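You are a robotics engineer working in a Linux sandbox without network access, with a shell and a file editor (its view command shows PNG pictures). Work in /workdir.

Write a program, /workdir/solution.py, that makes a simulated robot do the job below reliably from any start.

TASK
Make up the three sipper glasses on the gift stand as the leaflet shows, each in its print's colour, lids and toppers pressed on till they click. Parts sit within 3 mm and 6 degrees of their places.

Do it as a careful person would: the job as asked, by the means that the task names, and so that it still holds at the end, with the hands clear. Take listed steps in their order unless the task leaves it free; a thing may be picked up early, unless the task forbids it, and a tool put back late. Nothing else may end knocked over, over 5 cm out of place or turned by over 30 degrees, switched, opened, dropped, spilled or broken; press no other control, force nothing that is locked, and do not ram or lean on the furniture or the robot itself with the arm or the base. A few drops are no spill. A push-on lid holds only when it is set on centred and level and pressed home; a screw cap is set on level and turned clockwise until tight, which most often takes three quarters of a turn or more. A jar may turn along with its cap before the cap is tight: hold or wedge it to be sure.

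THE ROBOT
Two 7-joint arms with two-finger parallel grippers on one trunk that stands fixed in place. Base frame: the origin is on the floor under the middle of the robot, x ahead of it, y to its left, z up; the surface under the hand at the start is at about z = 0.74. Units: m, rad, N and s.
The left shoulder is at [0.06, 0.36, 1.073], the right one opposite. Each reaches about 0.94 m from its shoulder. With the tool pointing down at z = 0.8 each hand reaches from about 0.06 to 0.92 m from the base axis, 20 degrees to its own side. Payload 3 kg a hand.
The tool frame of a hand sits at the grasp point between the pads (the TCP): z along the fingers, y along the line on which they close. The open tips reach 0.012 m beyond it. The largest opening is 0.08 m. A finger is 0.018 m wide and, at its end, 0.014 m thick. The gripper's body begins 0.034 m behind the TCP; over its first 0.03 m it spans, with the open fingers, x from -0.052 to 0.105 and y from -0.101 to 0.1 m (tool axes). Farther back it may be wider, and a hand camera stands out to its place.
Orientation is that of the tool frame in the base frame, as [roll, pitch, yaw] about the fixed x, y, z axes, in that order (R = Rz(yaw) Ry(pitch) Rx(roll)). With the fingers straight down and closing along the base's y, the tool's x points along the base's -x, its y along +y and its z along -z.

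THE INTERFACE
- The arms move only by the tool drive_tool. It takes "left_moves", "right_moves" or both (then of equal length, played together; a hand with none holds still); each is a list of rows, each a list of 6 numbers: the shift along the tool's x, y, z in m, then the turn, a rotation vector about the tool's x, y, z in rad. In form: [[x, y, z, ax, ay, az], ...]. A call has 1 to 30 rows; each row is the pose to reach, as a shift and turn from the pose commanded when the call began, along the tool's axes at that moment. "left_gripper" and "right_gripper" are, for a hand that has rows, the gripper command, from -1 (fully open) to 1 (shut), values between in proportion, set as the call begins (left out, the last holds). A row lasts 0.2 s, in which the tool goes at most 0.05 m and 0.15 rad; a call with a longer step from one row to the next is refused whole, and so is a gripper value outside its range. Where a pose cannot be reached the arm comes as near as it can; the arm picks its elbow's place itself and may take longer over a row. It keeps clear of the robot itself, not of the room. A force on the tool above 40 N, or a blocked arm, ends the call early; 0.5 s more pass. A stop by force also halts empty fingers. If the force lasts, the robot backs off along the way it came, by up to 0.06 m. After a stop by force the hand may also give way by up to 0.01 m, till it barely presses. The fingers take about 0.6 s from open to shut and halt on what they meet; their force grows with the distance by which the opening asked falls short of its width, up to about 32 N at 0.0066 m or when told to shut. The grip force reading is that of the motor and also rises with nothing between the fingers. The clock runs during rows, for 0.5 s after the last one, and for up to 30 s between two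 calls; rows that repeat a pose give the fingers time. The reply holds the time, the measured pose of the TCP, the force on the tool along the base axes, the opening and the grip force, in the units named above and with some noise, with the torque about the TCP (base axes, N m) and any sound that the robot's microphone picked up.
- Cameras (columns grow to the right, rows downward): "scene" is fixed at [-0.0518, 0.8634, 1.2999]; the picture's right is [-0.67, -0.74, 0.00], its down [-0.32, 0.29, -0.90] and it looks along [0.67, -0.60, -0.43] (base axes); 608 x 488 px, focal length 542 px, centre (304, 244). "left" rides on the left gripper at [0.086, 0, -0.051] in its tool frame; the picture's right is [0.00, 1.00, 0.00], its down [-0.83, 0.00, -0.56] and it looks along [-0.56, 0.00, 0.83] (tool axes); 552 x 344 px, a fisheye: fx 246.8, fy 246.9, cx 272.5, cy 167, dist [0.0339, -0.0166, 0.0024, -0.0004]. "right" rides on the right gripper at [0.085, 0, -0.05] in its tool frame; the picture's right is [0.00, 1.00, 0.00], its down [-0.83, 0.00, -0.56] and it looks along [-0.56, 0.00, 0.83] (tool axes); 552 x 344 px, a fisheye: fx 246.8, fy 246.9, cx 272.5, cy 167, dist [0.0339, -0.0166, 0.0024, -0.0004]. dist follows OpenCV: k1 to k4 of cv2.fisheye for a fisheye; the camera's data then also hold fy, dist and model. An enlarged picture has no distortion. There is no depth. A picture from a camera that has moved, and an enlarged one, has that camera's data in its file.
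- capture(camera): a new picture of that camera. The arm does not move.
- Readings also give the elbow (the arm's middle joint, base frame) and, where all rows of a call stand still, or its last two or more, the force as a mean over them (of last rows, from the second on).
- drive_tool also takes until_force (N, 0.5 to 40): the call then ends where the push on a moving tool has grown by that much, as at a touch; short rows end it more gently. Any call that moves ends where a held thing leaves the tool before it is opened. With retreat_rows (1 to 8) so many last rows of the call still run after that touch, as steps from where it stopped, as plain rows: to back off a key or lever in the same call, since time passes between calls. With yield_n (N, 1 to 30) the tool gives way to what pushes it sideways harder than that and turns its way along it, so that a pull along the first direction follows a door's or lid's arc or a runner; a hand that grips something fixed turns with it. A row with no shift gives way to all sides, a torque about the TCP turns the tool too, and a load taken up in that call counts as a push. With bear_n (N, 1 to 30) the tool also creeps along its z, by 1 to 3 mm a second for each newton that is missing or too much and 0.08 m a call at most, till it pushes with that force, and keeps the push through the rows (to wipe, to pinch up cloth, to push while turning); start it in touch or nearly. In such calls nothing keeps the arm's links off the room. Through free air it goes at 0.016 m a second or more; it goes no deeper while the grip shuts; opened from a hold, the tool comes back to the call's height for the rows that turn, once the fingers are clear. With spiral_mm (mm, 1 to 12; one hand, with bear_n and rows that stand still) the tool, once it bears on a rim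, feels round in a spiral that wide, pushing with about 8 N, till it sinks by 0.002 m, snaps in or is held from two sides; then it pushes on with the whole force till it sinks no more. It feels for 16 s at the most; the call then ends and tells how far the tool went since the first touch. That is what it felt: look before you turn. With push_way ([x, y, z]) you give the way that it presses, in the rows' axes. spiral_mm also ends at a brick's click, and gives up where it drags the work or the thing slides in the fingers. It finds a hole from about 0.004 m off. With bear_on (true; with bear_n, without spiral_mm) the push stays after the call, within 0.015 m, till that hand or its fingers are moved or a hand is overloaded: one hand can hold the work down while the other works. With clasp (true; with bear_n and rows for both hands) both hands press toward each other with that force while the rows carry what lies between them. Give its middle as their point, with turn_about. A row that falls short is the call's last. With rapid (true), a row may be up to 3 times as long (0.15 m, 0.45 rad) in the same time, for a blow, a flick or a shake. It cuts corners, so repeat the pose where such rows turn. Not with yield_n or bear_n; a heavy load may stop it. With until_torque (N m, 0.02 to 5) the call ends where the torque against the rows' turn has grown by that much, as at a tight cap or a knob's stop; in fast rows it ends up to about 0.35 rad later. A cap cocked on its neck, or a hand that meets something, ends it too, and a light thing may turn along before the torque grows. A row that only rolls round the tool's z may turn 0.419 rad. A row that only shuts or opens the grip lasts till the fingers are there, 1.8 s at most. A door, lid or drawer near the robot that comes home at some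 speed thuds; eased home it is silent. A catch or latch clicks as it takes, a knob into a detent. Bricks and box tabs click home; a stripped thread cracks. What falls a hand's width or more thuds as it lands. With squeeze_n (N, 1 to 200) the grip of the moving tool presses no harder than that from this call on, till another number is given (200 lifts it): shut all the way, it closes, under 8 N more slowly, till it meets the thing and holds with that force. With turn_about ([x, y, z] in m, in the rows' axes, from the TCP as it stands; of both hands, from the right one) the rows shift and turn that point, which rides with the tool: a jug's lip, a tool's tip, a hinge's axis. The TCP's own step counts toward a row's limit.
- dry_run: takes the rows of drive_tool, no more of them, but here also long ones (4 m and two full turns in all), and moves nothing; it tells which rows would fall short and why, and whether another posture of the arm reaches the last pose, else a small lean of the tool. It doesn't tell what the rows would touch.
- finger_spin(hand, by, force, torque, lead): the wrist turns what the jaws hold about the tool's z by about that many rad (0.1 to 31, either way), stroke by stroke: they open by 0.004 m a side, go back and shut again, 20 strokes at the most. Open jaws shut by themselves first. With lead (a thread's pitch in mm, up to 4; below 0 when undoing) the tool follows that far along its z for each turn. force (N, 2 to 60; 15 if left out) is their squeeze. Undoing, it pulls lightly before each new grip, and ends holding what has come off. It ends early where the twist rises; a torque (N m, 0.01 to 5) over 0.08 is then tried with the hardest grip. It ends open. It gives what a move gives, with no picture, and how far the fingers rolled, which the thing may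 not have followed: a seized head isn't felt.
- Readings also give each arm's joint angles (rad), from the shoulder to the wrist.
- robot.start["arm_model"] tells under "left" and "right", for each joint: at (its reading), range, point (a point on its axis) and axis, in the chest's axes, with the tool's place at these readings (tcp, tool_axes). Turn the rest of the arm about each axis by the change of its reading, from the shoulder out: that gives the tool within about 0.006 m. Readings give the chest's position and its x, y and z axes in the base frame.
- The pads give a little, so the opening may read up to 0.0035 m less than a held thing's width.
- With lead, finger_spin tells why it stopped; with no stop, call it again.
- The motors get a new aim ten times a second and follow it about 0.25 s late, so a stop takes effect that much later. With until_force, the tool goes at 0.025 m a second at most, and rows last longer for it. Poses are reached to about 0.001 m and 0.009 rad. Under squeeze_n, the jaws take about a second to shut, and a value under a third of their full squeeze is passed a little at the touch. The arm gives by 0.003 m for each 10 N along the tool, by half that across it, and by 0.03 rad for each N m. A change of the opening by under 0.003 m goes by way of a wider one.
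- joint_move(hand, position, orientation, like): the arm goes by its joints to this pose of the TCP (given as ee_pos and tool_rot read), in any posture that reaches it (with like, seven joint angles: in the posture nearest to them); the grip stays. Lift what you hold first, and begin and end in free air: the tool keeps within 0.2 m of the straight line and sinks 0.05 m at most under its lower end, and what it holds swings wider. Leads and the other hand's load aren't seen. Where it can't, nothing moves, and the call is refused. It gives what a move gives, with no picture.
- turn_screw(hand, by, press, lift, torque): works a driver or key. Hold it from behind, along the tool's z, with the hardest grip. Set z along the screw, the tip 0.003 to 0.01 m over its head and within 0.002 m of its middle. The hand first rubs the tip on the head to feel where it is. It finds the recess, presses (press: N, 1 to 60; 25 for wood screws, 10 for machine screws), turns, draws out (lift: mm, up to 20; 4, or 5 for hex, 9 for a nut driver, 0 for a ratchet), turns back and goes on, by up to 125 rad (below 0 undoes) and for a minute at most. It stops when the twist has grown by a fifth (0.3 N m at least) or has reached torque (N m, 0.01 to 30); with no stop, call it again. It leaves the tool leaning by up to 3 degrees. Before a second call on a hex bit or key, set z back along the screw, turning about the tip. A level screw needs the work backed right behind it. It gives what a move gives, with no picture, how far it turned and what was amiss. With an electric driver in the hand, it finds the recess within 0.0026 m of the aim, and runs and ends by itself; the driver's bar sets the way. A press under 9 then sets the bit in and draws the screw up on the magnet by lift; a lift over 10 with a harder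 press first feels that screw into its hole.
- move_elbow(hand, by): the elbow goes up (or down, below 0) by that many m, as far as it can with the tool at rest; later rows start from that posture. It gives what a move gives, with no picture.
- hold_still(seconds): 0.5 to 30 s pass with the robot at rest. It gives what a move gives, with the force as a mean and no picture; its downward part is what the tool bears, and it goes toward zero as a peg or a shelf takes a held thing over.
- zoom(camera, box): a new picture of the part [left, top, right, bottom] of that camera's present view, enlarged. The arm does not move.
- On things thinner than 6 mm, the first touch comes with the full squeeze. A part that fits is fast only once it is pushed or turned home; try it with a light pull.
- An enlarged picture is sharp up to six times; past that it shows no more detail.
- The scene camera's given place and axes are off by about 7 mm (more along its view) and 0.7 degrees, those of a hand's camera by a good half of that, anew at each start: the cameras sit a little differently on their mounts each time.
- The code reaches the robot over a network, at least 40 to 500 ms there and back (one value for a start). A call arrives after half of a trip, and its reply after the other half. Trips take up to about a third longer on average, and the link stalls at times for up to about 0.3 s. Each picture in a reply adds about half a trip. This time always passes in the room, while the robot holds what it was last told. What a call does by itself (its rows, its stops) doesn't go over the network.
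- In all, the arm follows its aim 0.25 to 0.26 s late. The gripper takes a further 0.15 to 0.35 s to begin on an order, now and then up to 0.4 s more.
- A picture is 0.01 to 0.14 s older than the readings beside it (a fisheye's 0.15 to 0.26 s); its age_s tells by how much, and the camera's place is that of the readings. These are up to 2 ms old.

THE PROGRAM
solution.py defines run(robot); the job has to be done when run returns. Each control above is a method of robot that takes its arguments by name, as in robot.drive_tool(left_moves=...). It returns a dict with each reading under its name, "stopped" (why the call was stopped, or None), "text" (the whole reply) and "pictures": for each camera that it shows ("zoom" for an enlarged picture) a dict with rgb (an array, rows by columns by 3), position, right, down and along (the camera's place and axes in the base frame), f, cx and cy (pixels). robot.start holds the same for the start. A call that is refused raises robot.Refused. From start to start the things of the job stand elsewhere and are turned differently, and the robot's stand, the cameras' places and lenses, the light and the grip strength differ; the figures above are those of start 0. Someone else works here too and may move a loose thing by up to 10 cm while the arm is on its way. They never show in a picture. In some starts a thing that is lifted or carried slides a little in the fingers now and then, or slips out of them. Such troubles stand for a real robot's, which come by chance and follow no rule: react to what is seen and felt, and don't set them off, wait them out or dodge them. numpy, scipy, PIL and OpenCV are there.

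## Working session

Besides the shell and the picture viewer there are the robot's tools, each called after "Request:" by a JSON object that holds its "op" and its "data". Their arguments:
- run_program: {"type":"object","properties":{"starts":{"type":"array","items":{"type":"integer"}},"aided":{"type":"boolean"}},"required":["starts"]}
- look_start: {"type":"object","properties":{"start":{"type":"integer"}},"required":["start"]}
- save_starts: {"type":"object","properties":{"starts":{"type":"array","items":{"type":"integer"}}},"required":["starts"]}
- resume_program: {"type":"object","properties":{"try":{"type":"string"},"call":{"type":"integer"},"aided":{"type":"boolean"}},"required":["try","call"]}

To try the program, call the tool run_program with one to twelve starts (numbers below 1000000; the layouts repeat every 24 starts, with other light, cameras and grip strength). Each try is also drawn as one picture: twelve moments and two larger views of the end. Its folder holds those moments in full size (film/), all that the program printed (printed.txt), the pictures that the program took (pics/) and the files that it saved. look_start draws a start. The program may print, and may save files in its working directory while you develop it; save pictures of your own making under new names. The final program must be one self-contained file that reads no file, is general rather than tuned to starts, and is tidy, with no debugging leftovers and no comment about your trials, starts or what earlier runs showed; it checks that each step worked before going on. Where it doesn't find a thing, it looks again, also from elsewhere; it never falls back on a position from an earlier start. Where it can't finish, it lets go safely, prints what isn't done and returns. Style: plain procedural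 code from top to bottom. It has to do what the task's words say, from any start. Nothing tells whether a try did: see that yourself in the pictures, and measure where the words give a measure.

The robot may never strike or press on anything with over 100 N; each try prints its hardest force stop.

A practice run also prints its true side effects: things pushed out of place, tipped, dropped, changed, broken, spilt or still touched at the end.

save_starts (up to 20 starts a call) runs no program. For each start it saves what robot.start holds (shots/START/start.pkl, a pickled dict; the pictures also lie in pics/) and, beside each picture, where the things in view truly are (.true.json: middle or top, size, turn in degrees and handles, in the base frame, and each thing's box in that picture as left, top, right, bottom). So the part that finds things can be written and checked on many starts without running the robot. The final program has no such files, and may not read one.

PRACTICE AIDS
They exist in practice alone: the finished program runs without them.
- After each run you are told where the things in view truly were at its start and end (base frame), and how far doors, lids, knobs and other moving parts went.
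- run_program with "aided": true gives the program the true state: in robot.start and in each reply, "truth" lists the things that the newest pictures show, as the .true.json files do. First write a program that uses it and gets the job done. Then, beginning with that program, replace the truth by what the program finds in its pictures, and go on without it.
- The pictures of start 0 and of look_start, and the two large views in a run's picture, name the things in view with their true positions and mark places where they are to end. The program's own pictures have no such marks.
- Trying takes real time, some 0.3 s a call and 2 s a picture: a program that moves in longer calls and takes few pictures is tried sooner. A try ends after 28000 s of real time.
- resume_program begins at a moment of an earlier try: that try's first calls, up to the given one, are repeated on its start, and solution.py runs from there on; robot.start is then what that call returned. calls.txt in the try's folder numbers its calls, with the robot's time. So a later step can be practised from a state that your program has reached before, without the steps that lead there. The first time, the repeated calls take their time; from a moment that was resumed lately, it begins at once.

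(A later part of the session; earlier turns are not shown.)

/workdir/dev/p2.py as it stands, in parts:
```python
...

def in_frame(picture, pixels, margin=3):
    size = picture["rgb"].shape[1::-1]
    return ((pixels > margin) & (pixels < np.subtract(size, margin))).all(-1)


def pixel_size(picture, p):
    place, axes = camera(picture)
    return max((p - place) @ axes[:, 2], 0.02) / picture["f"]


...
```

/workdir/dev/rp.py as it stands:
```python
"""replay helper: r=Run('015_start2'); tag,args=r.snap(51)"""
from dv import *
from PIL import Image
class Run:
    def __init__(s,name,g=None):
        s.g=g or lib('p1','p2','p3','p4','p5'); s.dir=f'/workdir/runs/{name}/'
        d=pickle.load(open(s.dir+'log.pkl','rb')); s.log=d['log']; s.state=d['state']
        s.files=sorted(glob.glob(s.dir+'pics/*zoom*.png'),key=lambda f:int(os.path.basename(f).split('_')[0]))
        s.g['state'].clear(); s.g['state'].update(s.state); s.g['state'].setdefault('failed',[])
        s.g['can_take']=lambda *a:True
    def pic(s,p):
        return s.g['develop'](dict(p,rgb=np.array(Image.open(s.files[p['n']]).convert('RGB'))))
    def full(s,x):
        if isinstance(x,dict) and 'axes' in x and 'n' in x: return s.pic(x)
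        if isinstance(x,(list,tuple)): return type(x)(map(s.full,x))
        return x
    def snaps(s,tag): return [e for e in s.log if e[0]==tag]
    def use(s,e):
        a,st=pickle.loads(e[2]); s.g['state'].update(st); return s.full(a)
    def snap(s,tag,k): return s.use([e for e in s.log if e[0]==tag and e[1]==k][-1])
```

```bash
cd /workdir; python3 - <<'P'
s=open('dev/p2.py').read()
i=s.index('def in_frame('); j=s.index('def pixel_size(')
open('dev/p2.py','w').write(s[:i]+s[j:])
P
./mk dbg
```

```text
1658 solution.py
```

Request:
{"op": "run_program", "data": {"starts": [0,1,3,5,6,7,8,9,10,11,26,28], "aided": true}}

```text
start 0: the program ran to its end; ended at 2278 s after 1203 calls; force stops 0; side effects: none; picture: runs/016_start0/film.png
truly, at the start (base frame, m): gift stand middle [0.61, 0.184, 0.749], turned -92.0 degrees; purple glass boot middle [0.514, 0.532, 0.76], turned -149.0 degrees; sipper glass middle [0.633, 0.629, 0.783], turned 149.0 degrees; purple straw middle [0.732, -0.156, 0.815], turned 3.0 degrees; pink glass boot middle [0.876, 0.575, 0.751], turned -132.0 degrees; sipper glass middle [0.666, 0.5, 0.792], turned -128.0 degrees; pink straw middle [0.553, -0.165, 0.815], turned 3.0 degrees; yellow glass boot middle [0.463, 0.351, 0.757], turned -117.0 degrees; sipper glass middle [0.743, 0.273, 0.783], turned -153.0 degrees; yellow straw middle [0.642, -0.161, 0.815], turned 3.0 degrees; purple sipper lid middle [0.439, 0.024, 0.749], turned 77.0 degrees; purple straw topper middle [0.559, 0.016, 0.758], turned 54.0 degrees; pink sipper lid middle [0.512, 0.107, 0.749], turned 73.0 degrees; pink straw topper middle [0.497, -0.142, 0.752], turned 45.0 degrees; yellow sipper lid middle [0.693, -0.255, 0.749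], turned 171.0 degrees; yellow straw topper middle [0.516, -0.185, 0.758], turned 111.0 degrees
truly, at the end (base frame, m): gift stand middle [0.61, 0.184, 0.749], turned -92.0 degrees; purple glass boot middle [0.611, 0.266, 0.763], turned 179.0 degrees; sipper glass middle [0.611, 0.266, 0.798], turned 147.0 degrees; purple straw middle [0.611, 0.267, 0.826], turned 17.0 degrees; pink glass boot middle [0.61, 0.185, 0.763], turned -45.0 degrees; sipper glass middle [0.611, 0.185, 0.798], turned 170.0 degrees; pink straw middle [0.61, 0.184, 0.826], turned 17.0 degrees; yellow glass boot middle [0.608, 0.103, 0.763], turned -46.0 degrees; sipper glass middle [0.609, 0.103, 0.798], turned 174.0 degrees; yellow straw middle [0.608, 0.102, 0.826], turned 15.0 degrees; purple sipper lid middle [0.611, 0.266, 0.843], turned -169.0 degrees; purple straw topper middle [0.611, 0.267, 0.891], turned -31.0 degrees; pink sipper lid middle [0.611, 0.185, 0.843], turned 40.0 degrees; pink straw topper middle [0.61, 0.184, 0.891], turned -151.0 degrees; yellow sipper lid middle [0.609, 0.103, 0.843], turned -15.0 degrees; yellow straw topper middle [0.609, 0.103, 0.891], turned 89.0 degrees

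start 1: the program did not end by itself; ended at 97 s after 43 calls; force stops 0; side effects: none; picture: runs/016_start1/film.png
truly, at the start (base frame, m): gift stand middle [0.705, 0.213, 0.749], turned -94.0 degrees; purple glass boot middle [0.715, 0.387, 0.758], turned 95.0 degrees; sipper glass middle [0.805, 0.278, 0.783], turned 76.0 degrees; purple straw middle [0.786, -0.175, 0.815], turned 0.0 degrees; pink glass boot middle [0.652, 0.511, 0.76], turned -79.0 degrees; sipper glass middle [0.565, 0.309, 0.783], turned 173.0 degrees; pink straw middle [0.606, -0.175, 0.815], turned 0.0 degrees; yellow glass boot middle [0.575, 0.107, 0.751], turned 2.0 degrees; sipper glass middle [0.597, 0.626, 0.783], turned -12.0 degrees; yellow straw middle [0.696, -0.175, 0.815], turned 0.0 degrees; purple sipper lid middle [0.659, -0.02, 0.758], turned -112.0 degrees; purple straw topper middle [0.867, 0.101, 0.749], turned 155.0 degrees; pink sipper lid middle [0.577, -0.262, 0.749], turned -122.0 degrees; pink straw topper middle [0.845, -0.087, 0.749], turned -28.0 degrees; yellow sipper lid middle [0.751, -0.263, 0.749], turned -42.0 degrees; yellow straw topper middle [0.535, -0.008, 0.749], turned -55.0 degrees
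truly, at the end (base frame, m): gift stand middle [0.705, 0.213, 0.749], turned -94.0 degrees; purple glass boot middle [0.715, 0.387, 0.758], turned 95.0 degrees; sipper glass middle [0.805, 0.278, 0.783], turned 76.0 degrees; purple straw middle [0.786, -0.175, 0.815], turned 0.0 degrees; pink glass boot middle [0.652, 0.511, 0.76], turned -79.0 degrees; sipper glass middle [0.565, 0.309, 0.783], turned 173.0 degrees; pink straw middle [0.606, -0.175, 0.815], turned 0.0 degrees; yellow glass boot middle [0.575, 0.107, 0.751], turned 2.0 degrees; sipper glass middle [0.597, 0.626, 0.783], turned -12.0 degrees; yellow straw middle [0.696, -0.175, 0.815], turned 0.0 degrees; purple sipper lid middle [0.659, -0.02, 0.758], turned -112.0 degrees; purple straw topper middle [0.867, 0.101, 0.749], turned 155.0 degrees; pink sipper lid middle [0.577, -0.262, 0.749], turned -122.0 degrees; pink straw topper middle [0.845, -0.087, 0.749], turned -28.0 degrees; yellow sipper lid middle [0.751, -0.263, 0.749], turned -42.0 degrees; yellow straw topper middle [0.535, -0.008, 0.749], turned -55.0 degrees

start 3: the program ran to its end; ended at 1344 s after 716 calls; force stops 0; side effects: none; picture: runs/016_start3/film.png
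truly, at the start (base frame, m): gift stand middle [0.785, 0.153, 0.749], turned 104.0 degrees; purple glass boot middle [0.584, 0.44, 0.755], turned 174.0 degrees; sipper glass middle [0.745, 0.471, 0.792], turned -30.0 degrees; purple straw middle [0.836, -0.225, 0.815], turned 0.0 degrees; pink glass boot middle [0.839, 0.435, 0.76], turned 35.0 degrees; sipper glass middle [0.647, 0.559, 0.783], turned 4.0 degrees; pink straw middle [0.656, -0.225, 0.815], turned 0.0 degrees; yellow glass boot middle [0.63, 0.306, 0.758], turned 171.0 degrees; sipper glass middle [0.828, 0.576, 0.783], turned 29.0 degrees; yellow straw middle [0.746, -0.225, 0.815], turned 0.0 degrees; purple sipper lid middle [0.621, 0.08, 0.749], turned -77.0 degrees; purple straw topper middle [0.586, -0.186, 0.749], turned -101.0 degrees; pink sipper lid middle [0.661, -0.083, 0.758], turned 32.0 degrees; pink straw topper middle [0.683, -0.32, 0.749], turned 17.0 degrees; yellow sipper lid middle [0.795, -0.36, 0.749], turned -167.0 degrees; yellow straw topper middle [0.688, -0.017, 0.749], turned 83.0 degrees
truly, at the end (base frame, m): gift stand middle [0.785, 0.153, 0.749], turned 104.0 degrees; purple glass boot middle [0.804, 0.074, 0.763], turned 141.0 degrees; sipper glass middle [0.804, 0.074, 0.798], turned -47.0 degrees; purple straw middle [0.803, 0.074, 0.826], turned -2.0 degrees; pink glass boot middle [0.785, 0.153, 0.763], turned 65.0 degrees; sipper glass middle [0.785, 0.153, 0.798], turned -41.0 degrees; pink straw middle [0.784, 0.153, 0.826], turned 37.0 degrees; yellow glass boot middle [0.764, 0.232, 0.763], turned 143.0 degrees; sipper glass middle [0.763, 0.232, 0.798], turned -17.0 degrees; yellow straw middle [0.762, 0.232, 0.826], turned 46.0 degrees; purple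 sipper lid middle [0.804, 0.074, 0.843], turned -62.0 degrees; purple straw topper middle [0.804, 0.074, 0.891], turned -76.0 degrees; pink sipper lid middle [0.785, 0.153, 0.843], turned 53.0 degrees; pink straw topper middle [0.784, 0.153, 0.891], turned 44.0 degrees; yellow sipper lid middle [0.763, 0.232, 0.843], turned -114.0 degrees; yellow straw topper middle [0.763, 0.232, 0.891], turned 164.0 degrees

start 5: the program ran to its end; ended at 2088 s after 1159 calls; force stops 0; side effects: none; picture: runs/016_start5/film.png
truly, at the start (base frame, m): gift stand middle [0.4, 0.213, 0.749], turned 83.0 degrees; purple glass boot middle [0.565, 0.618, 0.758], turned 3.0 degrees; sipper glass middle [0.703, 0.494, 0.765], turned 95.0 degrees; purple straw middle [0.586, -0.175, 0.815], turned 0.0 degrees; pink glass boot middle [0.513, 0.122, 0.751], turned -74.0 degrees; sipper glass middle [0.428, 0.588, 0.792], turned -157.0 degrees; pink straw middle [0.406, -0.175, 0.815], turned 0.0 degrees; yellow glass boot middle [0.571, 0.298, 0.751], turned 95.0 degrees; sipper glass middle [0.693, 0.582, 0.783], turned -33.0 degrees; yellow straw middle [0.496, -0.175, 0.815], turned 0.0 degrees; purple sipper lid middle [0.624, 0.026, 0.754], turned -97.0 degrees; purple straw topper middle [0.645, -0.059, 0.749], turned -2.0 degrees; pink sipper lid middle [0.629, 0.123, 0.749], turned -92.0 degrees; pink straw topper middle [0.332, 0.005, 0.749], turned 90.0 degrees; yellow sipper lid middle [0.473, -0.334, 0.749], turned -9.0 degrees; yellow straw topper middle [0.645, -0.119, 0.753], turned -92.0 degrees
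truly, at the end (base frame, m): gift stand middle [0.4, 0.213, 0.749], turned 83.0 degrees; purple glass boot middle [0.39, 0.132, 0.763], turned -1.0 degrees; sipper glass middle [0.39, 0.131, 0.798], turned 16.0 degrees; purple straw middle [0.586, -0.175, 0.815], turned 0.0 degrees; pink glass boot middle [0.401, 0.213, 0.763], turned -66.0 degrees; sipper glass middle [0.401, 0.213, 0.798], turned 122.0 degrees; pink straw middle [0.406, -0.175, 0.815], turned 0.0 degrees; yellow glass boot middle [0.41, 0.294, 0.763], turned 88.0 degrees; sipper glass middle [0.41, 0.294, 0.798], turned -100.0 degrees; yellow straw middle [0.496, -0.175, 0.815], turned 0.0 degrees; purple sipper lid middle [0.39, 0.131, 0.843], turned -86.0 degrees; purple straw topper middle [0.645, -0.059, 0.749], turned -2.0 degrees; pink sipper lid middle [0.401, 0.213, 0.843], turned -92.0 degrees; pink straw topper middle [0.332, 0.005, 0.749], turned 90.0 degrees; yellow sipper lid middle [0.476, -0.341, 0.749], turned -8.0 degrees; yellow straw topper middle [0.645, -0.119, 0.753], turned -92.0 degrees
Not done: the yellow lid is not in its place.
Not done: the purple straw is not in its place.
Not done: the pink straw is not in its place.
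Not done: the yellow straw is not in its place.
Not done: the purple topper is not in its place.
Not done: the pink topper is not in its place.
Not done: the yellow topper is not in its place.

start 6: the program ran to its end; ended at 1017 s after 593 calls; force stops 0; side effects: none; picture: runs/016_start6/film.png
truly, at the start (base frame, m): gift stand middle [0.622, 0.183, 0.749], turned 93.0 degrees; purple glass boot middle [0.598, 0.367, 0.759], turned 120.0 degrees; sipper glass middle [0.74, 0.507, 0.792], turned -101.0 degrees; purple straw middle [0.686, -0.175, 0.815], turned 0.0 degrees; pink glass boot middle [0.473, 0.516, 0.758], turned 52.0 degrees; sipper glass middle [0.461, 0.23, 0.783], turned -100.0 degrees; pink straw middle [0.506, -0.175, 0.815], turned 0.0 degrees; yellow glass boot middle [0.48, 0.421, 0.759], turned 96.0 degrees; sipper glass middle [0.653, 0.518, 0.792], turned -71.0 degrees; yellow straw middle [0.596, -0.175, 0.815], turned 0.0 degrees; purple sipper lid middle [0.719, 0.178, 0.749], turned -170.0 degrees; purple straw topper middle [0.626, -0.3, 0.749], turned -144.0 degrees; pink sipper lid middle [0.458, 0.031, 0.75], turned -24.0 degrees; pink straw topper middle [0.65, -0.113, 0.758], turned -134.0 degrees; yellow sipper lid middle [0.475, 0.119, 0.749], turned -70.0 degrees; yellow straw topper middle [0.727, -0.188, 0.758], turned -9.0 degrees
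truly, at the end (base frame, m): gift stand middle [0.622, 0.183, 0.749], turned 93.0 degrees; purple glass boot middle [0.625, 0.102, 0.763], turned 172.0 degrees; sipper glass middle [0.625, 0.102, 0.798], turned -143.0 degrees; purple straw middle [0.624, 0.103, 0.826], turned 18.0 degrees; pink glass boot middle [0.622, 0.184, 0.763], turned 17.0 degrees; sipper glass middle [0.622, 0.185, 0.798], turned -113.0 degrees; pink straw middle [0.622, 0.185, 0.826], turned 34.0 degrees; yellow glass boot middle [0.618, 0.266, 0.763], turned 59.0 degrees; sipper glass middle [0.618, 0.266, 0.798], turned -128.0 degrees; yellow straw middle [0.618, 0.266, 0.826], turned 33.0 degrees; purple sipper lid middle [0.625, 0.102, 0.843], turned -37.0 degrees; purple straw topper middle [0.624, 0.103, 0.891], turned -87.0 degrees; pink sipper lid middle [0.622, 0.185, 0.843], turned -1.0 degrees; pink straw topper middle [0.622, 0.185, 0.891], turned -89.0 degrees; yellow sipper lid middle [0.618, 0.266, 0.843], turned -51.0 degrees; yellow straw topper middle [0.62, 0.267, 0.891], turned -147.0 degrees

start 7: the program ran to its end; ended at 1073 s after 470 calls; force stops 0; side effects: none; picture: runs/016_start7/film.png
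truly, at the start (base frame, m): gift stand middle [0.817, 0.185, 0.749], turned -98.0 degrees; purple glass boot middle [0.904, 0.541, 0.751], turned 0.0 degrees; sipper glass middle [0.578, 0.608, 0.783], turned 174.0 degrees; purple straw middle [0.786, -0.175, 0.815], turned 0.0 degrees; pink glass boot middle [0.566, 0.249, 0.751], turned -7.0 degrees; sipper glass middle [0.617, 0.472, 0.792], turned -117.0 degrees; pink straw middle [0.606, -0.175, 0.815], turned 0.0 degrees; yellow glass boot middle [0.601, 0.349, 0.757], turned -77.0 degrees; sipper glass middle [0.702, 0.3, 0.765], turned 4.0 degrees; yellow straw middle [0.696, -0.175, 0.815], turned 0.0 degrees; purple sipper lid middle [0.55, -0.028, 0.755], turned -49.0 degrees; purple straw topper middle [0.612, -0.119, 0.758], turned -88.0 degrees; pink sipper lid middle [0.669, 0.005, 0.758], turned 122.0 degrees; pink straw topper middle [0.825, -0.062, 0.758], turned -147.0 degrees; yellow sipper lid middle [0.587, 0.077, 0.749], turned -174.0 degrees; yellow straw topper middle [0.68, -0.331, 0.749], turned 127.0 degrees
truly, at the end (base frame, m): gift stand middle [0.817, 0.185, 0.749], turned -98.0 degrees; purple glass boot middle [0.829, 0.267, 0.763], turned 36.0 degrees; sipper glass middle [0.648, 0.635, 0.783], turned 175.0 degrees; purple straw middle [0.786, -0.175, 0.815], turned 0.0 degrees; pink glass boot middle [0.817, 0.186, 0.763], turned -16.0 degrees; sipper glass middle [0.617, 0.472, 0.792], turned -117.0 degrees; pink straw middle [0.606, -0.175, 0.815], turned 0.0 degrees; yellow glass boot middle [0.806, 0.105, 0.763], turned -62.0 degrees; sipper glass middle [0.702, 0.3, 0.765], turned 4.0 degrees; yellow straw middle [0.696, -0.175, 0.815], turned 0.0 degrees; purple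 sipper lid middle [0.55, -0.028, 0.755], turned -49.0 degrees; purple straw topper middle [0.612, -0.119, 0.758], turned -88.0 degrees; pink sipper lid middle [0.669, 0.005, 0.758], turned 122.0 degrees; pink straw topper middle [0.825, -0.062, 0.758], turned -147.0 degrees; yellow sipper lid middle [0.587, 0.077, 0.749], turned -174.0 degrees; yellow straw topper middle [0.68, -0.331, 0.749], turned 127.0 degrees
Not done: the purple glass is not in its place.
Not done: the pink glass is not in its place.
Not done: the yellow glass is not in its place.
Not done: the purple lid is not in its place.
Not done: the pink lid is not in its place.
Not done: the yellow lid is not in its place.
Not done: the purple straw is not in its place.
Not done: the pink straw is not in its place.
Not done: the yellow straw is not in its place.
Not done: the purple topper is not in its place.
Not done: the pink topper is not in its place.
Not done: the yellow topper is not in its place.

start 8: the program did not end by itself; ended at 85 s after 49 calls; force stops 0; side effects: none; picture: runs/016_start8/film.png
truly, at the start (base frame, m): gift stand middle [0.723, 0.165, 0.749], turned -63.0 degrees; purple glass boot middle [0.94, 0.415, 0.751], turned 149.0 degrees; sipper glass middle [0.67, 0.34, 0.783], turned -91.0 degrees; purple straw middle [0.786, -0.175, 0.815], turned 0.0 degrees; pink glass boot middle [0.77, 0.562, 0.758], turned 164.0 degrees; sipper glass middle [0.512, 0.59, 0.783], turned -32.0 degrees; pink straw middle [0.606, -0.175, 0.815], turned 0.0 degrees; yellow glass boot middle [0.747, 0.391, 0.76], turned 111.0 degrees; sipper glass middle [0.584, 0.414, 0.792], turned -156.0 degrees; yellow straw middle [0.696, -0.175, 0.815], turned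 0.0 degrees; purple sipper lid middle [0.713, -0.129, 0.758], turned 0.0 degrees; purple straw topper middle [0.586, 0.104, 0.749], turned -113.0 degrees; pink sipper lid middle [0.534, -0.048, 0.749], turned -5.0 degrees; pink straw topper middle [0.863, -0.065, 0.749], turned -20.0 degrees; yellow sipper lid middle [0.632, -0.255, 0.749], turned -58.0 degrees; yellow straw topper middle [0.851, 0.052, 0.749], turned -180.0 degrees
truly, at the end (base frame, m): gift stand middle [0.723, 0.165, 0.749], turned -63.0 degrees; purple glass boot middle [0.94, 0.415, 0.751], turned 149.0 degrees; sipper glass middle [0.67, 0.34, 0.783], turned -91.0 degrees; purple straw middle [0.786, -0.175, 0.815], turned 0.0 degrees; pink glass boot middle [0.77, 0.562, 0.758], turned 164.0 degrees; sipper glass middle [0.512, 0.59, 0.783], turned -32.0 degrees; pink straw middle [0.606, -0.175, 0.815], turned 0.0 degrees; yellow glass boot middle [0.747, 0.391, 0.76], turned 111.0 degrees; sipper glass middle [0.584, 0.414, 0.792], turned -156.0 degrees; yellow straw middle [0.696, -0.175, 0.815], turned 0.0 degrees; purple sipper lid middle [0.713, -0.129, 0.758], turned 0.0 degrees; purple straw topper middle [0.586, 0.104, 0.749], turned -113.0 degrees; pink sipper lid middle [0.534, -0.048, 0.749], turned -5.0 degrees; pink straw topper middle [0.863, -0.065, 0.749], turned -20.0 degrees; yellow sipper lid middle [0.632, -0.255, 0.749], turned -58.0 degrees; yellow straw topper middle [0.851, 0.052, 0.749], turned -180.0 degrees

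start 9: the program ran to its end; ended at 2392 s after 1314 calls; force stops 0; side effects: none; picture: runs/016_start9/film.png
truly, at the start (base frame, m): gift stand middle [0.616, 0.085, 0.749], turned -90.0 degrees; purple glass boot middle [0.745, 0.471, 0.756], turned -72.0 degrees; sipper glass middle [0.489, 0.528, 0.765], turned 174.0 degrees; purple straw middle [0.66, -0.313, 0.815], turned -1.0 degrees; pink glass boot middle [0.737, 0.202, 0.751], turned -117.0 degrees; sipper glass middle [0.436, 0.188, 0.783], turned 77.0 degrees; pink straw middle [0.48, -0.31, 0.815], turned -1.0 degrees; yellow glass boot middle [0.495, 0.064, 0.751], turned 114.0 degrees; sipper glass middle [0.588, 0.534, 0.765], turned 180.0 degrees; yellow straw middle [0.57, -0.312, 0.815], turned -1.0 degrees; purple sipper lid middle [0.518, 0.169, 0.749], turned -171.0 degrees; purple straw topper middle [0.599, -0.271, 0.758], turned -10.0 degrees; pink sipper lid middle [0.733, 0.105, 0.749], turned -44.0 degrees; pink straw topper middle [0.78, -0.271, 0.749], turned 67.0 degrees; yellow sipper lid middle [0.658, -0.129, 0.758], turned 147.0 degrees; yellow straw topper middle [0.471, -0.087, 0.749], turned 45.0 degrees
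truly, at the end (base frame, m): gift stand middle [0.615, 0.086, 0.749], turned -90.0 degrees; purple glass boot middle [0.617, 0.167, 0.763], turned -148.0 degrees; sipper glass middle [0.617, 0.166, 0.798], turned -64.0 degrees; purple straw middle [0.66, -0.313, 0.815], turned -1.0 degrees; pink glass boot middle [0.615, 0.086, 0.763], turned -133.0 degrees; sipper glass middle [0.615, 0.087, 0.798], turned 62.0 degrees; pink straw middle [0.48, -0.31, 0.815], turned -1.0 degrees; yellow glass boot middle [0.616, 0.005, 0.763], turned 97.0 degrees; sipper glass middle [0.616, 0.004, 0.798], turned 141.0 degrees; yellow straw middle [0.57, -0.312, 0.815], turned -1.0 degrees; purple sipper lid middle [0.61, 0.35, 0.758], turned 173.0 degrees; purple straw topper middle [0.599, -0.271, 0.758], turned -10.0 degrees; pink sipper lid middle [0.733, 0.105, 0.749], turned -44.0 degrees; pink straw topper middle [0.78, -0.271, 0.749], turned 67.0 degrees; yellow sipper lid middle [0.658, -0.129, 0.758], turned 147.0 degrees; yellow straw topper middle [0.471, -0.087, 0.749], turned 45.0 degrees
Not done: the purple lid is not in its place.
Not done: the pink lid is not in its place.
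Not done: the yellow lid is not in its place.
Not done: the purple straw is not in its place.
Not done: the pink straw is not in its place.
Not done: the yellow straw is not in its place.
Not done: the purple topper is not in its place.
Not done: the pink topper is not in its place.
Not done: the yellow topper is not in its place.

start 10: the program ran to its end; ended at 1794 s after 901 calls; force stops 0; side effects: none; picture: runs/016_start10/film.png
truly, at the start (base frame, m): gift stand middle [0.599, 0.18, 0.749], turned 117.0 degrees; purple glass boot middle [0.547, 0.381, 0.76], turned 103.0 degrees; sipper glass middle [0.629, 0.463, 0.792], turned 26.0 degrees; purple straw middle [0.797, -0.165, 0.815], turned 4.0 degrees; pink glass boot middle [0.852, 0.409, 0.751], turned 159.0 degrees; sipper glass middle [0.576, 0.579, 0.783], turned 7.0 degrees; pink straw middle [0.618, -0.176, 0.815], turned 4.0 degrees; yellow glass boot middle [0.757, 0.232, 0.751], turned -120.0 degrees; sipper glass middle [0.659, 0.594, 0.783], turned 96.0 degrees; yellow straw middle [0.708, -0.171, 0.815], turned 4.0 degrees; purple sipper lid middle [0.797, 0.1, 0.749], turned 77.0 degrees; purple straw topper middle [0.726, 0.066, 0.749], turned 118.0 degrees; pink sipper lid middle [0.776, -0.273, 0.749], turned 159.0 degrees; pink straw topper middle [0.803, 0.01, 0.758], turned 18.0 degrees; yellow sipper lid middle [0.591, -0.09, 0.758], turned 93.0 degrees; yellow straw topper middle [0.665, -0.312, 0.749], turned 18.0 degrees
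truly, at the end (base frame, m): gift stand middle [0.599, 0.18, 0.749], turned 117.0 degrees; purple glass boot middle [0.636, 0.108, 0.763], turned 84.0 degrees; sipper glass middle [0.636, 0.108, 0.798], turned -1.0 degrees; purple straw middle [0.636, 0.107, 0.826], turned 30.0 degrees; pink glass boot middle [0.598, 0.18, 0.763], turned 126.0 degrees; sipper glass middle [0.597, 0.18, 0.798], turned -25.0 degrees; pink straw middle [0.597, 0.181, 0.826], turned 14.0 degrees; yellow glass boot middle [0.561, 0.254, 0.763], turned -119.0 degrees; sipper glass middle [0.562, 0.254, 0.798], turned 64.0 degrees; yellow straw middle [0.562, 0.253, 0.826], turned 16.0 degrees; purple sipper lid middle [0.636, 0.108, 0.843], turned 60.0 degrees; purple straw topper middle [0.636, 0.107, 0.891], turned 57.0 degrees; pink sipper lid middle [0.597, 0.18, 0.843], turned -51.0 degrees; pink straw topper middle [0.597, 0.181, 0.891], turned -4.0 degrees; yellow sipper lid middle [0.562, 0.254, 0.843], turned 105.0 degrees; yellow straw topper middle [0.562, 0.253, 0.891], turned 57.0 degrees

start 11: the program ran to its end; ended at 1597 s after 820 calls; force stops 0; side effects: none; picture: runs/016_start11/film.png
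truly, at the start (base frame, m): gift stand middle [0.511, 0.202, 0.749], turned 104.0 degrees; purple glass boot middle [0.379, 0.155, 0.751], turned 76.0 degrees; sipper glass middle [0.63, 0.249, 0.783], turned -81.0 degrees; purple straw middle [0.54, -0.172, 0.815], turned 0.0 degrees; pink glass boot middle [0.622, 0.403, 0.758], turned 149.0 degrees; sipper glass middle [0.374, 0.336, 0.783], turned -28.0 degrees; pink straw middle [0.36, -0.173, 0.815], turned 0.0 degrees; yellow glass boot middle [0.382, 0.068, 0.751], turned 160.0 degrees; sipper glass middle [0.793, 0.478, 0.783], turned -109.0 degrees; yellow straw middle [0.45, -0.172, 0.815], turned 0.0 degrees; purple sipper lid middle [0.388, 0.249, 0.749], turned -178.0 degrees; purple straw topper middle [0.548, -0.074, 0.758], turned 71.0 degrees; pink sipper lid middle [0.443, -0.288, 0.749], turned 173.0 degrees; pink straw topper middle [0.766, -0.111, 0.749], turned 178.0 degrees; yellow sipper lid middle [0.647, 0.142, 0.749], turned 12.0 degrees; yellow straw topper middle [0.644, -0.003, 0.749], turned 108.0 degrees
truly, at the end (base frame, m): gift stand middle [0.511, 0.202, 0.749], turned 104.0 degrees; purple glass boot middle [0.53, 0.123, 0.763], turned 76.0 degrees; sipper glass middle [0.53, 0.123, 0.798], turned -97.0 degrees; purple straw middle [0.53, 0.123, 0.826], turned 29.0 degrees; pink glass boot middle [0.511, 0.202, 0.763], turned 134.0 degrees; sipper glass middle [0.511, 0.202, 0.798], turned 46.0 degrees; pink straw middle [0.51, 0.202, 0.826], turned 30.0 degrees; yellow glass boot middle [0.492, 0.281, 0.763], turned 159.0 degrees; sipper glass middle [0.492, 0.282, 0.798], turned -140.0 degrees; yellow straw middle [0.492, 0.282, 0.826], turned 44.0 degrees; purple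 sipper lid middle [0.53, 0.123, 0.843], turned 159.0 degrees; purple straw topper middle [0.53, 0.123, 0.891], turned 103.0 degrees; pink sipper lid middle [0.511, 0.202, 0.843], turned -166.0 degrees; pink straw topper middle [0.51, 0.202, 0.891], turned 164.0 degrees; yellow sipper lid middle [0.492, 0.282, 0.843], turned 24.0 degrees; yellow straw topper middle [0.492, 0.282, 0.891], turned 104.0 degrees

start 26: the program ran to its end; ended at 1290 s after 713 calls; force stops 0; side effects: none; picture: runs/016_start26/film.png
truly, at the start (base frame, m): gift stand middle [0.716, 0.192, 0.749], turned -5.0 degrees; purple glass boot middle [0.802, 0.611, 0.751], turned 83.0 degrees; sipper glass middle [0.581, 0.626, 0.783], turned -78.0 degrees; purple straw middle [0.786, -0.175, 0.815], turned 0.0 degrees; pink glass boot middle [0.818, 0.326, 0.751], turned 105.0 degrees; sipper glass middle [0.7, 0.497, 0.792], turned -172.0 degrees; pink straw middle [0.606, -0.175, 0.815], turned 0.0 degrees; yellow glass boot middle [0.83, 0.451, 0.76], turned 82.0 degrees; sipper glass middle [0.53, 0.348, 0.783], turned 72.0 degrees; yellow straw middle [0.696, -0.175, 0.815], turned 0.0 degrees; purple sipper lid middle [0.733, -0.347, 0.749], turned 24.0 degrees; purple straw topper middle [0.856, -0.226, 0.749], turned 68.0 degrees; pink sipper lid middle [0.532, 0.202, 0.749], turned -147.0 degrees; pink straw topper middle [0.844, -0.099, 0.749], turned -24.0 degrees; yellow sipper lid middle [0.772, 0.016, 0.756], turned 117.0 degrees; yellow straw topper middle [0.556, -0.233, 0.749], turned -84.0 degrees
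truly, at the end (base frame, m): gift stand middle [0.715, 0.192, 0.749], turned -5.0 degrees; purple glass boot middle [0.633, 0.199, 0.763], turned 51.0 degrees; sipper glass middle [0.633, 0.2, 0.798], turned -129.0 degrees; purple straw middle [0.633, 0.2, 0.826], turned 10.0 degrees; pink glass boot middle [0.716, 0.193, 0.763], turned 66.0 degrees; sipper glass middle [0.716, 0.192, 0.798], turned 167.0 degrees; pink straw middle [0.716, 0.191, 0.826], turned 25.0 degrees; yellow glass boot middle [0.798, 0.184, 0.763], turned 32.0 degrees; sipper glass middle [0.798, 0.184, 0.798], turned 52.0 degrees; yellow straw middle [0.798, 0.184, 0.826], turned 8.0 degrees; purple sipper lid middle [0.633, 0.2, 0.843], turned 51.0 degrees; purple straw topper middle [0.633, 0.2, 0.891], turned 116.0 degrees; pink sipper lid middle [0.716, 0.192, 0.843], turned -135.0 degrees; pink straw topper middle [0.716, 0.192, 0.891], turned 55.0 degrees; yellow sipper lid middle [0.798, 0.184, 0.843], turned 157.0 degrees; yellow straw topper middle [0.8, 0.184, 0.891], turned -126.0 degrees

start 28: the program ran to its end; ended at 1157 s after 595 calls; force stops 0; side effects: none; picture: runs/016_start28/film.png
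truly, at the start (base frame, m): gift stand middle [0.614, 0.17, 0.749], turned 104.0 degrees; purple glass boot middle [0.761, 0.606, 0.751], turned -147.0 degrees; sipper glass middle [0.689, 0.474, 0.792], turned -113.0 degrees; purple straw middle [0.686, -0.175, 0.815], turned 0.0 degrees; pink glass boot middle [0.748, 0.22, 0.751], turned -30.0 degrees; sipper glass middle [0.541, 0.63, 0.783], turned 150.0 degrees; pink straw middle [0.506, -0.175, 0.815], turned 0.0 degrees; yellow glass boot middle [0.631, 0.355, 0.758], turned -174.0 degrees; sipper glass middle [0.535, 0.545, 0.792], turned 176.0 degrees; yellow straw middle [0.596, -0.175, 0.815], turned 0.0 degrees; purple sipper lid middle [0.594, -0.065, 0.758], turned 124.0 degrees; purple straw topper middle [0.441, 0.27, 0.749], turned 172.0 degrees; pink sipper lid middle [0.582, -0.277, 0.749], turned -161.0 degrees; pink straw topper middle [0.47, 0.155, 0.749], turned 5.0 degrees; yellow sipper lid middle [0.779, -0.302, 0.749], turned 177.0 degrees; yellow straw topper middle [0.466, -0.19, 0.758], turned 117.0 degrees
truly, at the end (base frame, m): gift stand middle [0.614, 0.17, 0.749], turned 104.0 degrees; purple glass boot middle [0.632, 0.09, 0.763], turned 172.0 degrees; sipper glass middle [0.631, 0.089, 0.798], turned -161.0 degrees; purple straw middle [0.631, 0.089, 0.826], turned 29.0 degrees; pink glass boot middle [0.613, 0.17, 0.763], turned -31.0 degrees; sipper glass middle [0.612, 0.169, 0.798], turned 59.0 degrees; pink straw middle [0.611, 0.169, 0.826], turned 44.0 degrees; yellow glass boot middle [0.594, 0.25, 0.763], turned -147.0 degrees; sipper glass middle [0.594, 0.25, 0.798], turned 128.0 degrees; yellow straw middle [0.594, 0.25, 0.826], turned 30.0 degrees; purple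 sipper lid middle [0.631, 0.089, 0.843], turned 145.0 degrees; purple straw topper middle [0.633, 0.089, 0.891], turned 164.0 degrees; pink sipper lid middle [0.612, 0.169, 0.843], turned -174.0 degrees; pink straw topper middle [0.612, 0.169, 0.891], turned -16.0 degrees; yellow sipper lid middle [0.594, 0.25, 0.843], turned -149.0 degrees; yellow straw topper middle [0.594, 0.25, 0.891], turned 105.0 degrees
```

```bash
cd /workdir; cat > an <<'P'
#!/bin/bash
# ./an RUN START [max lines]  anomalies of a try
grep -a -E '^ *[0-9]+ +[0-9]+ (!|mount)' runs/$1_start$2/log.txt | sed -E "s/[(),']//g; s/ +/ /g; s/^ //" | cut -d' ' -f2- | cut -c1-${W:-150} | head -${3:-40}
P
chmod +x an; for s in 1 8; do echo == $s; tail -5 runs/016_start$s/log.txt; tail -2 runs/016_start$s/calls.txt | cut -c1-300; cat runs/016_start$s/printed.txt | tail -5; done; for s in 6 28 26 3; do echo == $s; ./an 016 $s; done
```

```text
== 1
42 95.0 s drive_tool
43 96.5 s zoom
== 8
48 84.6 s drive_tool
49 84.9 s zoom
== 6
45 !! no view
97 mount left True [-0.2 2.7 -1.2] [-0.22 -0.16 0.21] n 7 res [0.2 0.5 0.5] yel lid sc65 tilt0.8 err[-1.1 -0.1 -0.3]/0 [0.47 0.12 0.75]
137 mount right True [0.8 1.4 8.3] [-0.14 -0.45 0.09] n 7 res [0.2 0.4 1.4] pin lid sc60 tilt15.7 err[-0.4 -0.5 -0.9]/3 [0.45 0.03 0.75]
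895 !! drive: stopped in row 16 right hand: the arm was blocked; the commanded pose is now the measured one 
900 !! move failed right [ 0.36 -0.38 1.08] [ 0.426 -0.265 1.08 ] gap 0.0369 
900 !! drive: stopped in row 4 right hand: the arm was blocked; the commanded pose is now the measured one 
903 !! move failed right [ 0.36 -0.38 1.08] [ 0.414 -0.289 1.08 ] gap 0.0369 
952 !! drive: stopped in row 3 right hand: the arm was blocked; the commanded pose is now the measured one 
953 !! move failed right [ 0.36 -0.38 1.08] [ 0.4 -0.311 1.08 ] gap 0.0369 
953 !! drive: stopped in row 2 right hand: the arm was blocked; the commanded pose is now the measured one 
957 !! move failed right [ 0.719 -0.135 1.08 ] [ 0.405 -0.309 1.078] gap 0.0397 
957 !! drive: stopped in row 2 right hand: the arm was blocked; the commanded pose is now the measured one 
958 !! move failed right [ 0.734 -0.261 1.078] [ 0.409 -0.308 1.079] gap 0.0397 
1011 !! drive: stopped in row 18 right hand: the arm was blocked; the commanded pose is now the measured one 
1017 !! move failed right [ 0.36 -0.38 1.08] [ 0.449 -0.154 1.079] gap 0.0368 
1017 ! END 15 pics 106 dry 121
== 28
82 mount left True [ 1.4 1.4 -5.5] [ 0.17 -0.25 -0.42] n 8 res [0.3 0.8 1.3] pin boot sc49 tilt2.9 err[0.3 1.1 1.4]/0 [0.75 0.22 0.75]
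127 mount right True [-2.4 -4.5 6.6] [ 0.2 -0.33 -0.16] n 8 res [0.2 0.7 1.1] pin lid sc65 tilt2.2 err[ 0.1 1.4 -1.9]/0 [ 0.58 -0.27 0.75]
171 !! examine left None d001
193 !! no view
193 !! no view
193 !! examine right None d004
193 !! stock [ 0.398 1.088 -0.506 0.682] missing [glass purple glass pink glass yellow] s-:72 lpu:74 lpi:73 lye:71 bpu:62 bpi:57 bye:49/14 spu:40 spi:
362 !! support - stand sc67 tilt0.0 err[-0. 1.1 1.1]/0 shift [-2.2 4.9 1.5] d010
740 !! PUSH lid pink False [-1. -0.2 5.3] [0.4 -0.7 0.8]
1135 !! PUSH topper yellow False [ 0.1 -0.5 11.7] [-0.1 0.4 0.9]
1156 ! END 15 pics 127 dry 73
== 26
51 !! no view
79 mount left True [-1.3 -2.7 -2. ] [-0.02 0.13 0.1 ] n 7 res [0.2 0.5 0.9] pin lid sc66 tilt0.7 err[-0.4 -0.1 0.5]/0 [0.53 0.2 0.75]
91 !! no view
110 !! no view
110 !! no view
110 !! mount right False [4.5 1.6 4.3] [ 0.25 -0.18 0.13] n 5 res [0.1 0.5 0.8] pur lid sc58 tilt1.5 err[-1.4 0. -1.1]/0 [ 0.73 -0.35 0.75]
159 mount right True [3.6 0.5 4.4] [ 0.04 -0.03 -0.01] n 8 res [0.1 0.6 0.8] pin lid sc66 tilt0.7 err[-0.9 0. -0.9]/0 [0.53 0.2 0.75]
444 !! PUSH glass purple False [-0.5 -1.3 13.4] [-0.6 0.4 -0.4]
453 !! PUSH glass purple False [-0.4 0.4 13.2] [0.0 0.1 -0.2]
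701 !! PUSH lid pink False [1.2 0.1 5. ] [0.0 0.6 -0.1]
938 !! grip yel straw sc14 tilt2.6 err[ 0.1 -0.1 5. ]/0 shift [ 0.3 -0.5 6.9] turn 2.6 d066
942 !! grip yel straw sc29 tilt2.3 err[-1.1 0.2 2. ]/2 shift [ 2.3 -0.1 3.2] turn 2.4 d068
1074 !! PUSH topper pink False [ 1.1 1.2 10.3] [0.1 0.0 2.7]
1084 !! PUSH topper pink False [ 0.2 0.2 10.5] [0.3 0.5 1.0]
1102 !! move failed right [ 0.36 -0.38 1.08] [0.715 0.189 1.04 ] gap 0.0367 
1153 ! set down topper yellow True tilt 0 [ 0.5 -0.4 -0.3]
1173 !! examine left None d089
1173 !! no job topper yellow
1215 !! stock [ 0.49 1.18 -0.51 0.682] missing [] s-:74 tye:52
1290 ! END 15 pics 133 dry 151
== 3
102 mount left True [ 4. -2.2 3.1] [-0.02 0.52 0.06] n 8 res [0.3 0.6 3. ] pur lid sc62 tilt0.8 err[ 1. -0.4 0.9]/0 [0.62 0.07 0.75]
144 mount right True [ 1.2 2. -2.9] [-0.19 0.42 -0.22] n 8 res [0.2 0.7 1.6] pin lid sc58 tilt1.3 err[ 1.3 -0.3 -0.8]/0 [ 0.66 -0.09 0.75]
212 !! move failed left [0.36 0.38 1.08] [0.829 0.575 0.971] gap 0.0613 
215 !! move failed left [0.36 0.38 1.08] [0.827 0.574 0.992] gap 0.0613 
217 !! move failed left [0.36 0.38 1.08] [0.826 0.574 1.001] gap 0.0613 
219 !! move failed left [0.36 0.38 1.08] [0.824 0.574 1.011] gap 0.0613 
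221 !! move failed left [0.36 0.38 1.08] [0.822 0.573 1.022] gap 0.0613 
224 !! move failed left [0.36 0.38 1.08] [0.82 0.573 1.031] gap 0.0613 
227 !! move failed left [0.36 0.38 1.08] [0.818 0.572 1.035] gap 0.0613 
230 !! move failed left [0.36 0.38 1.08] [0.816 0.571 1.047] gap 0.0613 
232 !! move failed left [0.36 0.38 1.08] [0.815 0.571 1.05 ] gap 0.0613 
234 !! move failed left [0.36 0.38 1.08] [0.813 0.57 1.06 ] gap 0.0613 
237 !! move failed left [0.36 0.38 1.08] [0.812 0.57 1.064] gap 0.0613 
239 !! move failed left [0.36 0.38 1.08] [0.81 0.57 1.071] gap 0.0613 
373 !! TRUTH moved yellow glass boot [0.63 0.306 0.758] > [0.586 0.26 0.751] 0
373 !! examine left None d014
373 !! no job boot yellow
415 !! stock [ 0.542 1.232 -0.558 0.63 ] missing [] s-:63 gpu:75 gpi:74 gye:73 lpu:67 lpi:76 lye:62 bye:62 spu:57 spi:52 sye:52 tpu:57 tpi:50 tye:53
777 !! drive: stopped in row 7 right hand: the arm was blocked forearm on something outside; the commanded pose is now the measured one 
779 !! move failed right [ 0.812 -0.429 0.865] [ 0.814 -0.428 0.901] gap 0.0641 
814 ! set down lid yellow True tilt 0 [-0.4 0.8 -0.8]
969 !! grip pin straw sc24 tilt0.8 err[0.1 0.3 6.5]/0 shift [2.2 0.2 9.1] turn 1.0 d059
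973 !! grip pin straw sc36 tilt1.6 err[ 0.6 -0.2 1.3]/1 shift [ 0.5 -0. 5.4] turn 1.4 d061
979 !! PUSH straw pink False [-0.9 1.4 91.5] [0.0 -0.6 1.3]
987 !! PUSH straw pink False [ 1.7 -1.8 91.1] [0.9 -0.4 1.2]
995 !! PUSH straw pink False [ 1.6 -0.6 89.7] [-0.3 -0.2 -0.2]
997 !! grip pin straw sc35 tilt3.9 err[0.8 0.1 0.9]/4 shift [-2.1 -0.1 -0.6] turn 3.8 d067
1060 !! PUSH straw yellow False [ 0.3 0.4 29.2] [-0.1 -0.7 0.4]
1232 ! set down topper pink True tilt 0 [ 0.3 0. -0.4]
1343 ! END 15 pics 136 dry 114
```

```bash
cd /workdir; dmesg 2>/dev/null | tail -5; cat /sys/fs/cgroup/memory.events /sys/fs/cgroup/memory.max /sys/fs/cgroup/memory.peak 2>/dev/null; free -m; nproc; for s in 0 3 5 6 7 9 10 11 26 28; do tail -1 runs/016_start$s/log.txt; done; ls -la --time-style=full-iso runs/016_start{1,8}/ | cut -c30-; df -h /workdir | tail -1; du -sh runs
```

```text
               total        used        free      shared  buff/cache   available
Mem:            3984         364        3472          13         379        3620
Swap:              0           0           0
2
3204 2277 !  END 15 pics 211 dry 334
2075 1343 !  END 15 pics 136 dry 114
2980 2088 !  END 8 pics 189 dry 451
1779 1017 !  END 15 pics 106 dry 121
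1891 1072 !  END 3 pics 142 dry 63
3698 2392 !  END 6 pics 282 dry 146
2639 1793 !  END 15 pics 190 dry 155
2344 1596 !  END 15 pics 166 dry 191
2136 1290 !  END 15 pics 133 dry 151
1954 1156 !  END 15 pics 127 dry 73


4096 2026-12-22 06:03:43.034222160 +0000 .
4096 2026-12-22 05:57:14.582207962 +0000 ..
 780 1970-01-01 00:00:00.000000000 +0000 calls.txt
4096 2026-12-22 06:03:43.022222159 +0000 film
1407 1970-01-01 00:00:00.000000000 +0000 film.png
   0 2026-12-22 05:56:26.274206197 +0000 log.txt
4096 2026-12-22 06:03:33.954221828 +0000 pics
   0 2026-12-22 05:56:25.965676825 +0000 printed.txt
9614 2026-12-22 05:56:25.432273357 +0000 solution.py



4096 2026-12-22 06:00:32.966215213 +0000 .
4096 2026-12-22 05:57:14.582207962 +0000 ..
 891 1970-01-01 00:00:00.000000000 +0000 calls.txt
4096 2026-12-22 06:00:32.570215198 +0000 film
6187 1970-01-01 00:00:00.000000000 +0000 film.png
   0 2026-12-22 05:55:43.126204620 +0000 log.txt
4096 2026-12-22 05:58:32.978210827 +0000 pics
   0 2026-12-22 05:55:42.818204608 +0000 printed.txt
9614 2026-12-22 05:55:42.286962508 +0000 solution.py
/dev/vda        252G  2.7G   79G   4% /
1.3G	runs
```

```bash
cd /workdir; for s in 7 5; do echo == $s; W=170 ./an 016 $s 32; done
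```

```text
== 7
76 !! no view
101 mount left True [-1.5 -1.6 -4.2] [0.16 0.08 0.35] n 7 res [0.3 0.7 0.9] pin boot sc52 tilt0.4 err[0.1 0.7 0.8]/0 [0.57 0.25 0.75]
146 mount right True [ 1.1 -0. 0.7] [0.33 0.06 0.15] n 8 res [0.1 0.6 0.9] pin lid sc67 tilt0.4 err[-0.1 0.8 -0.5]/0 [0.67 0. 0.76]
197 !! examine left None d002
206 !! examine left None d003
233 !! examine left None d005
256 !! examine right None d006
269 !! examine right None d007
280 !! examine right - glass sc43 tilt71.3 err[ 158.6 -426.3 -2.4]/90 moved 9.4 d008
344 ! set down boot purple True tilt 0 [-0.6 -0.2 1. ]
524 !! examine right pur glass sc46 tilt69.2 err[ 165.6 -418.5 -13.1]/90 moved 15.0 d027
535 !! no job glass purple
574 !! stock [ 0.49 1.18 -0.51 0.682] missing [] s-:67 gpi:72 gye:44/89 gpu:46/69 lpu:70/18 lpi:67 lye:72 spu:53 spi:48 sye:44 tpu:54 tpi:53 tye:49
605 !! no job glass purple
643 !! stock [ 0.49 1.18 -0.51 0.682] missing [] s-:67 gpi:72 gye:44/89 gpu:46/69 lpu:70/18 lpi:68 lye:72 spu:53 spi:47 sye:45 tpu:55 tpi:53 tye:51
676 !! no job glass purple
714 !! stock [ 0.49 1.18 -0.51 0.682] missing [] s-:67 gpi:72 gye:44/89 gpu:46/69 lpu:72/18 lpi:68 lye:71 spu:53 spi:50 sye:45 tpu:57 tpi:53 tye:51
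746 !! no job glass purple
783 !! stock [ 0.49 1.18 -0.51 0.682] missing [] s-:67 gpi:72 gye:44/89 gpu:46/69 lpu:72/18 lpi:68 lye:70 spu:50 spi:50 sye:45 tpu:56 tpi:54 tye:51
817 !! no job glass purple
854 !! stock [ 0.49 1.18 -0.51 0.682] missing [] s-:67 gpi:72 gye:44/89 gpu:46/69 lpu:71/18 lpi:68 lye:72 spu:50 spi:52 sye:47 tpu:56 tpi:54 tye:51
883 !! no job glass purple
920 !! stock [ 0.49 1.18 -0.506 0.682] missing [] s-:67 gpi:72 gye:44/89 gpu:46/69 lpu:72/18 lpi:68 lye:71 spu:51 spi:49 sye:44 tpu:56 tpi:54 tye:51
946 !! no job glass purple
983 !! stock [ 0.49 1.18 -0.506 0.682] missing [] s-:67 gpi:72 gye:44/89 gpu:46/69 lpu:70/18 lpi:66 lye:69 spu:52 spi:52 sye:47 tpu:57 tpi:54 tye:50
1009 !! no job glass purple
1047 !! stock [ 0.49 1.18 -0.506 0.682] missing [] s-:67 gpi:72 gye:44/89 gpu:46/69 lpu:71/18 lpi:69 lye:71 spu:53 spi:49 sye:45 tpu:55 tpi:53 tye:51
1072 ! END 3 pics 142 dry 63
== 5
79 !! no view
102 mount left True [-0.3 -1.4 7.1] [-0.05 0. -0.07] n 7 res [0.2 0.6 1.2] pin boot sc49 tilt0.8 err[-0.5 -0.1 1. ]/0 [0.51 0.12 0.76]
114 !! no view
114 !! no view
133 !! no view
133 !! no view
133 !! mount right False [-4.3 0.3 0.4] [ 0.29 -0.19 -0.13] n 4 res [0. 0.3 0.7] yel lid sc71 tilt4.7 err[-2.2 -0.4 -2.6]/0 [ 0.47 -0.33 0.75]
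174 mount right True [-3.7 0.7 -0.7] [ 0.25 -0.29 -0.41] n 8 res [0.2 0.7 1.7] pur lid sc63 tilt13.8 err[-1.6 -0.5 -1.4]/16 [0.62 0.03 0.76]
512 !! grip pur glass sc56 tilt77.2 err[ 4.4 -4.7 -10.5]/92 shift [-9.6 -0.7 9.3] turn 13.0 d020
523 ! set down glass purple True tilt 90 [-0.1 -0.6 -1.1]
604 !! drive: stopped in row 27 right hand: the arm was blocked forearm on something outside; the commanded pose is now the measured one 
611 !! move failed right [ 0.75 -0.19 0.914] [ 0.748 -0.187 0.915] gap 0.0494 
611 ! set down glass purple False tilt 0 [ -2. 3.5 102.9]
611 !! put aside glass purple holds True
611 !! drive: stopped in row 2 right hand: the arm was blocked; the commanded pose is now the measured one 
615 !! move failed right [0.59 0.21 0.915] [ 0.746 -0.182 0.915] gap 0.0494 
615 ! set down glass purple False tilt 0 [ 155.7 -392.3 103.2]
617 !! drive: stopped in row 2 right hand: the arm was blocked forearm on something outside; the commanded pose is now the measured one 
618 !! move failed right [ 0.75 -0.19 0.842] [ 0.751 -0.188 0.918] gap 0.0494 
618 ! set down glass purple False tilt 0 [ 1.2 1.9 106. ]
627 !! grip pur glass sc41 tilt4.4 err[ 1.6 0.4 -5.9]/1 shift [ 4.2 -0. 3.3] turn 4.6 d023
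638 ! set down glass purple True tilt 0 [ 0.4 0.7 -4.3]
694 !! stock [ 0.298 0.988 -0.51 0.682] missing [] s-:57 gpi:71 gye:66 gpu:42 lpu:62/13 lpi:67 lye:71 spu:48 spi:53 sye:47 tpu:57 tpi:50 tye:42/87
1054 !! move failed left [ 0.517 -0.28 1.079] [ 0.507 -0.242 1.079] gap 0.0642 
1084 !! move failed left [0.383 0.256 0.921] [ 0.472 -0.334 0.904] gap 0.0509 
1084 !! put aside lid yellow holds True
1086 !! move failed left [0.47 0.47 0.916] [ 0.472 -0.334 0.904] gap 0.0509 
1086 ! set down lid yellow False tilt 0 [ 2.2 -804.4 137.9]
1087 !! move failed left [0.57 0.09 0.928] [ 0.472 -0.334 0.904] gap 0.0509 
1087 ! set down lid yellow False tilt 0 [ -97.8 -424.4 146.9]
1088 !! move failed left [0.57 0.09 0.928] [ 0.472 -0.334 0.904] gap 0.0509 
1088 ! set down lid yellow False tilt 0 [ -97.8 -424.4 146.9]
```

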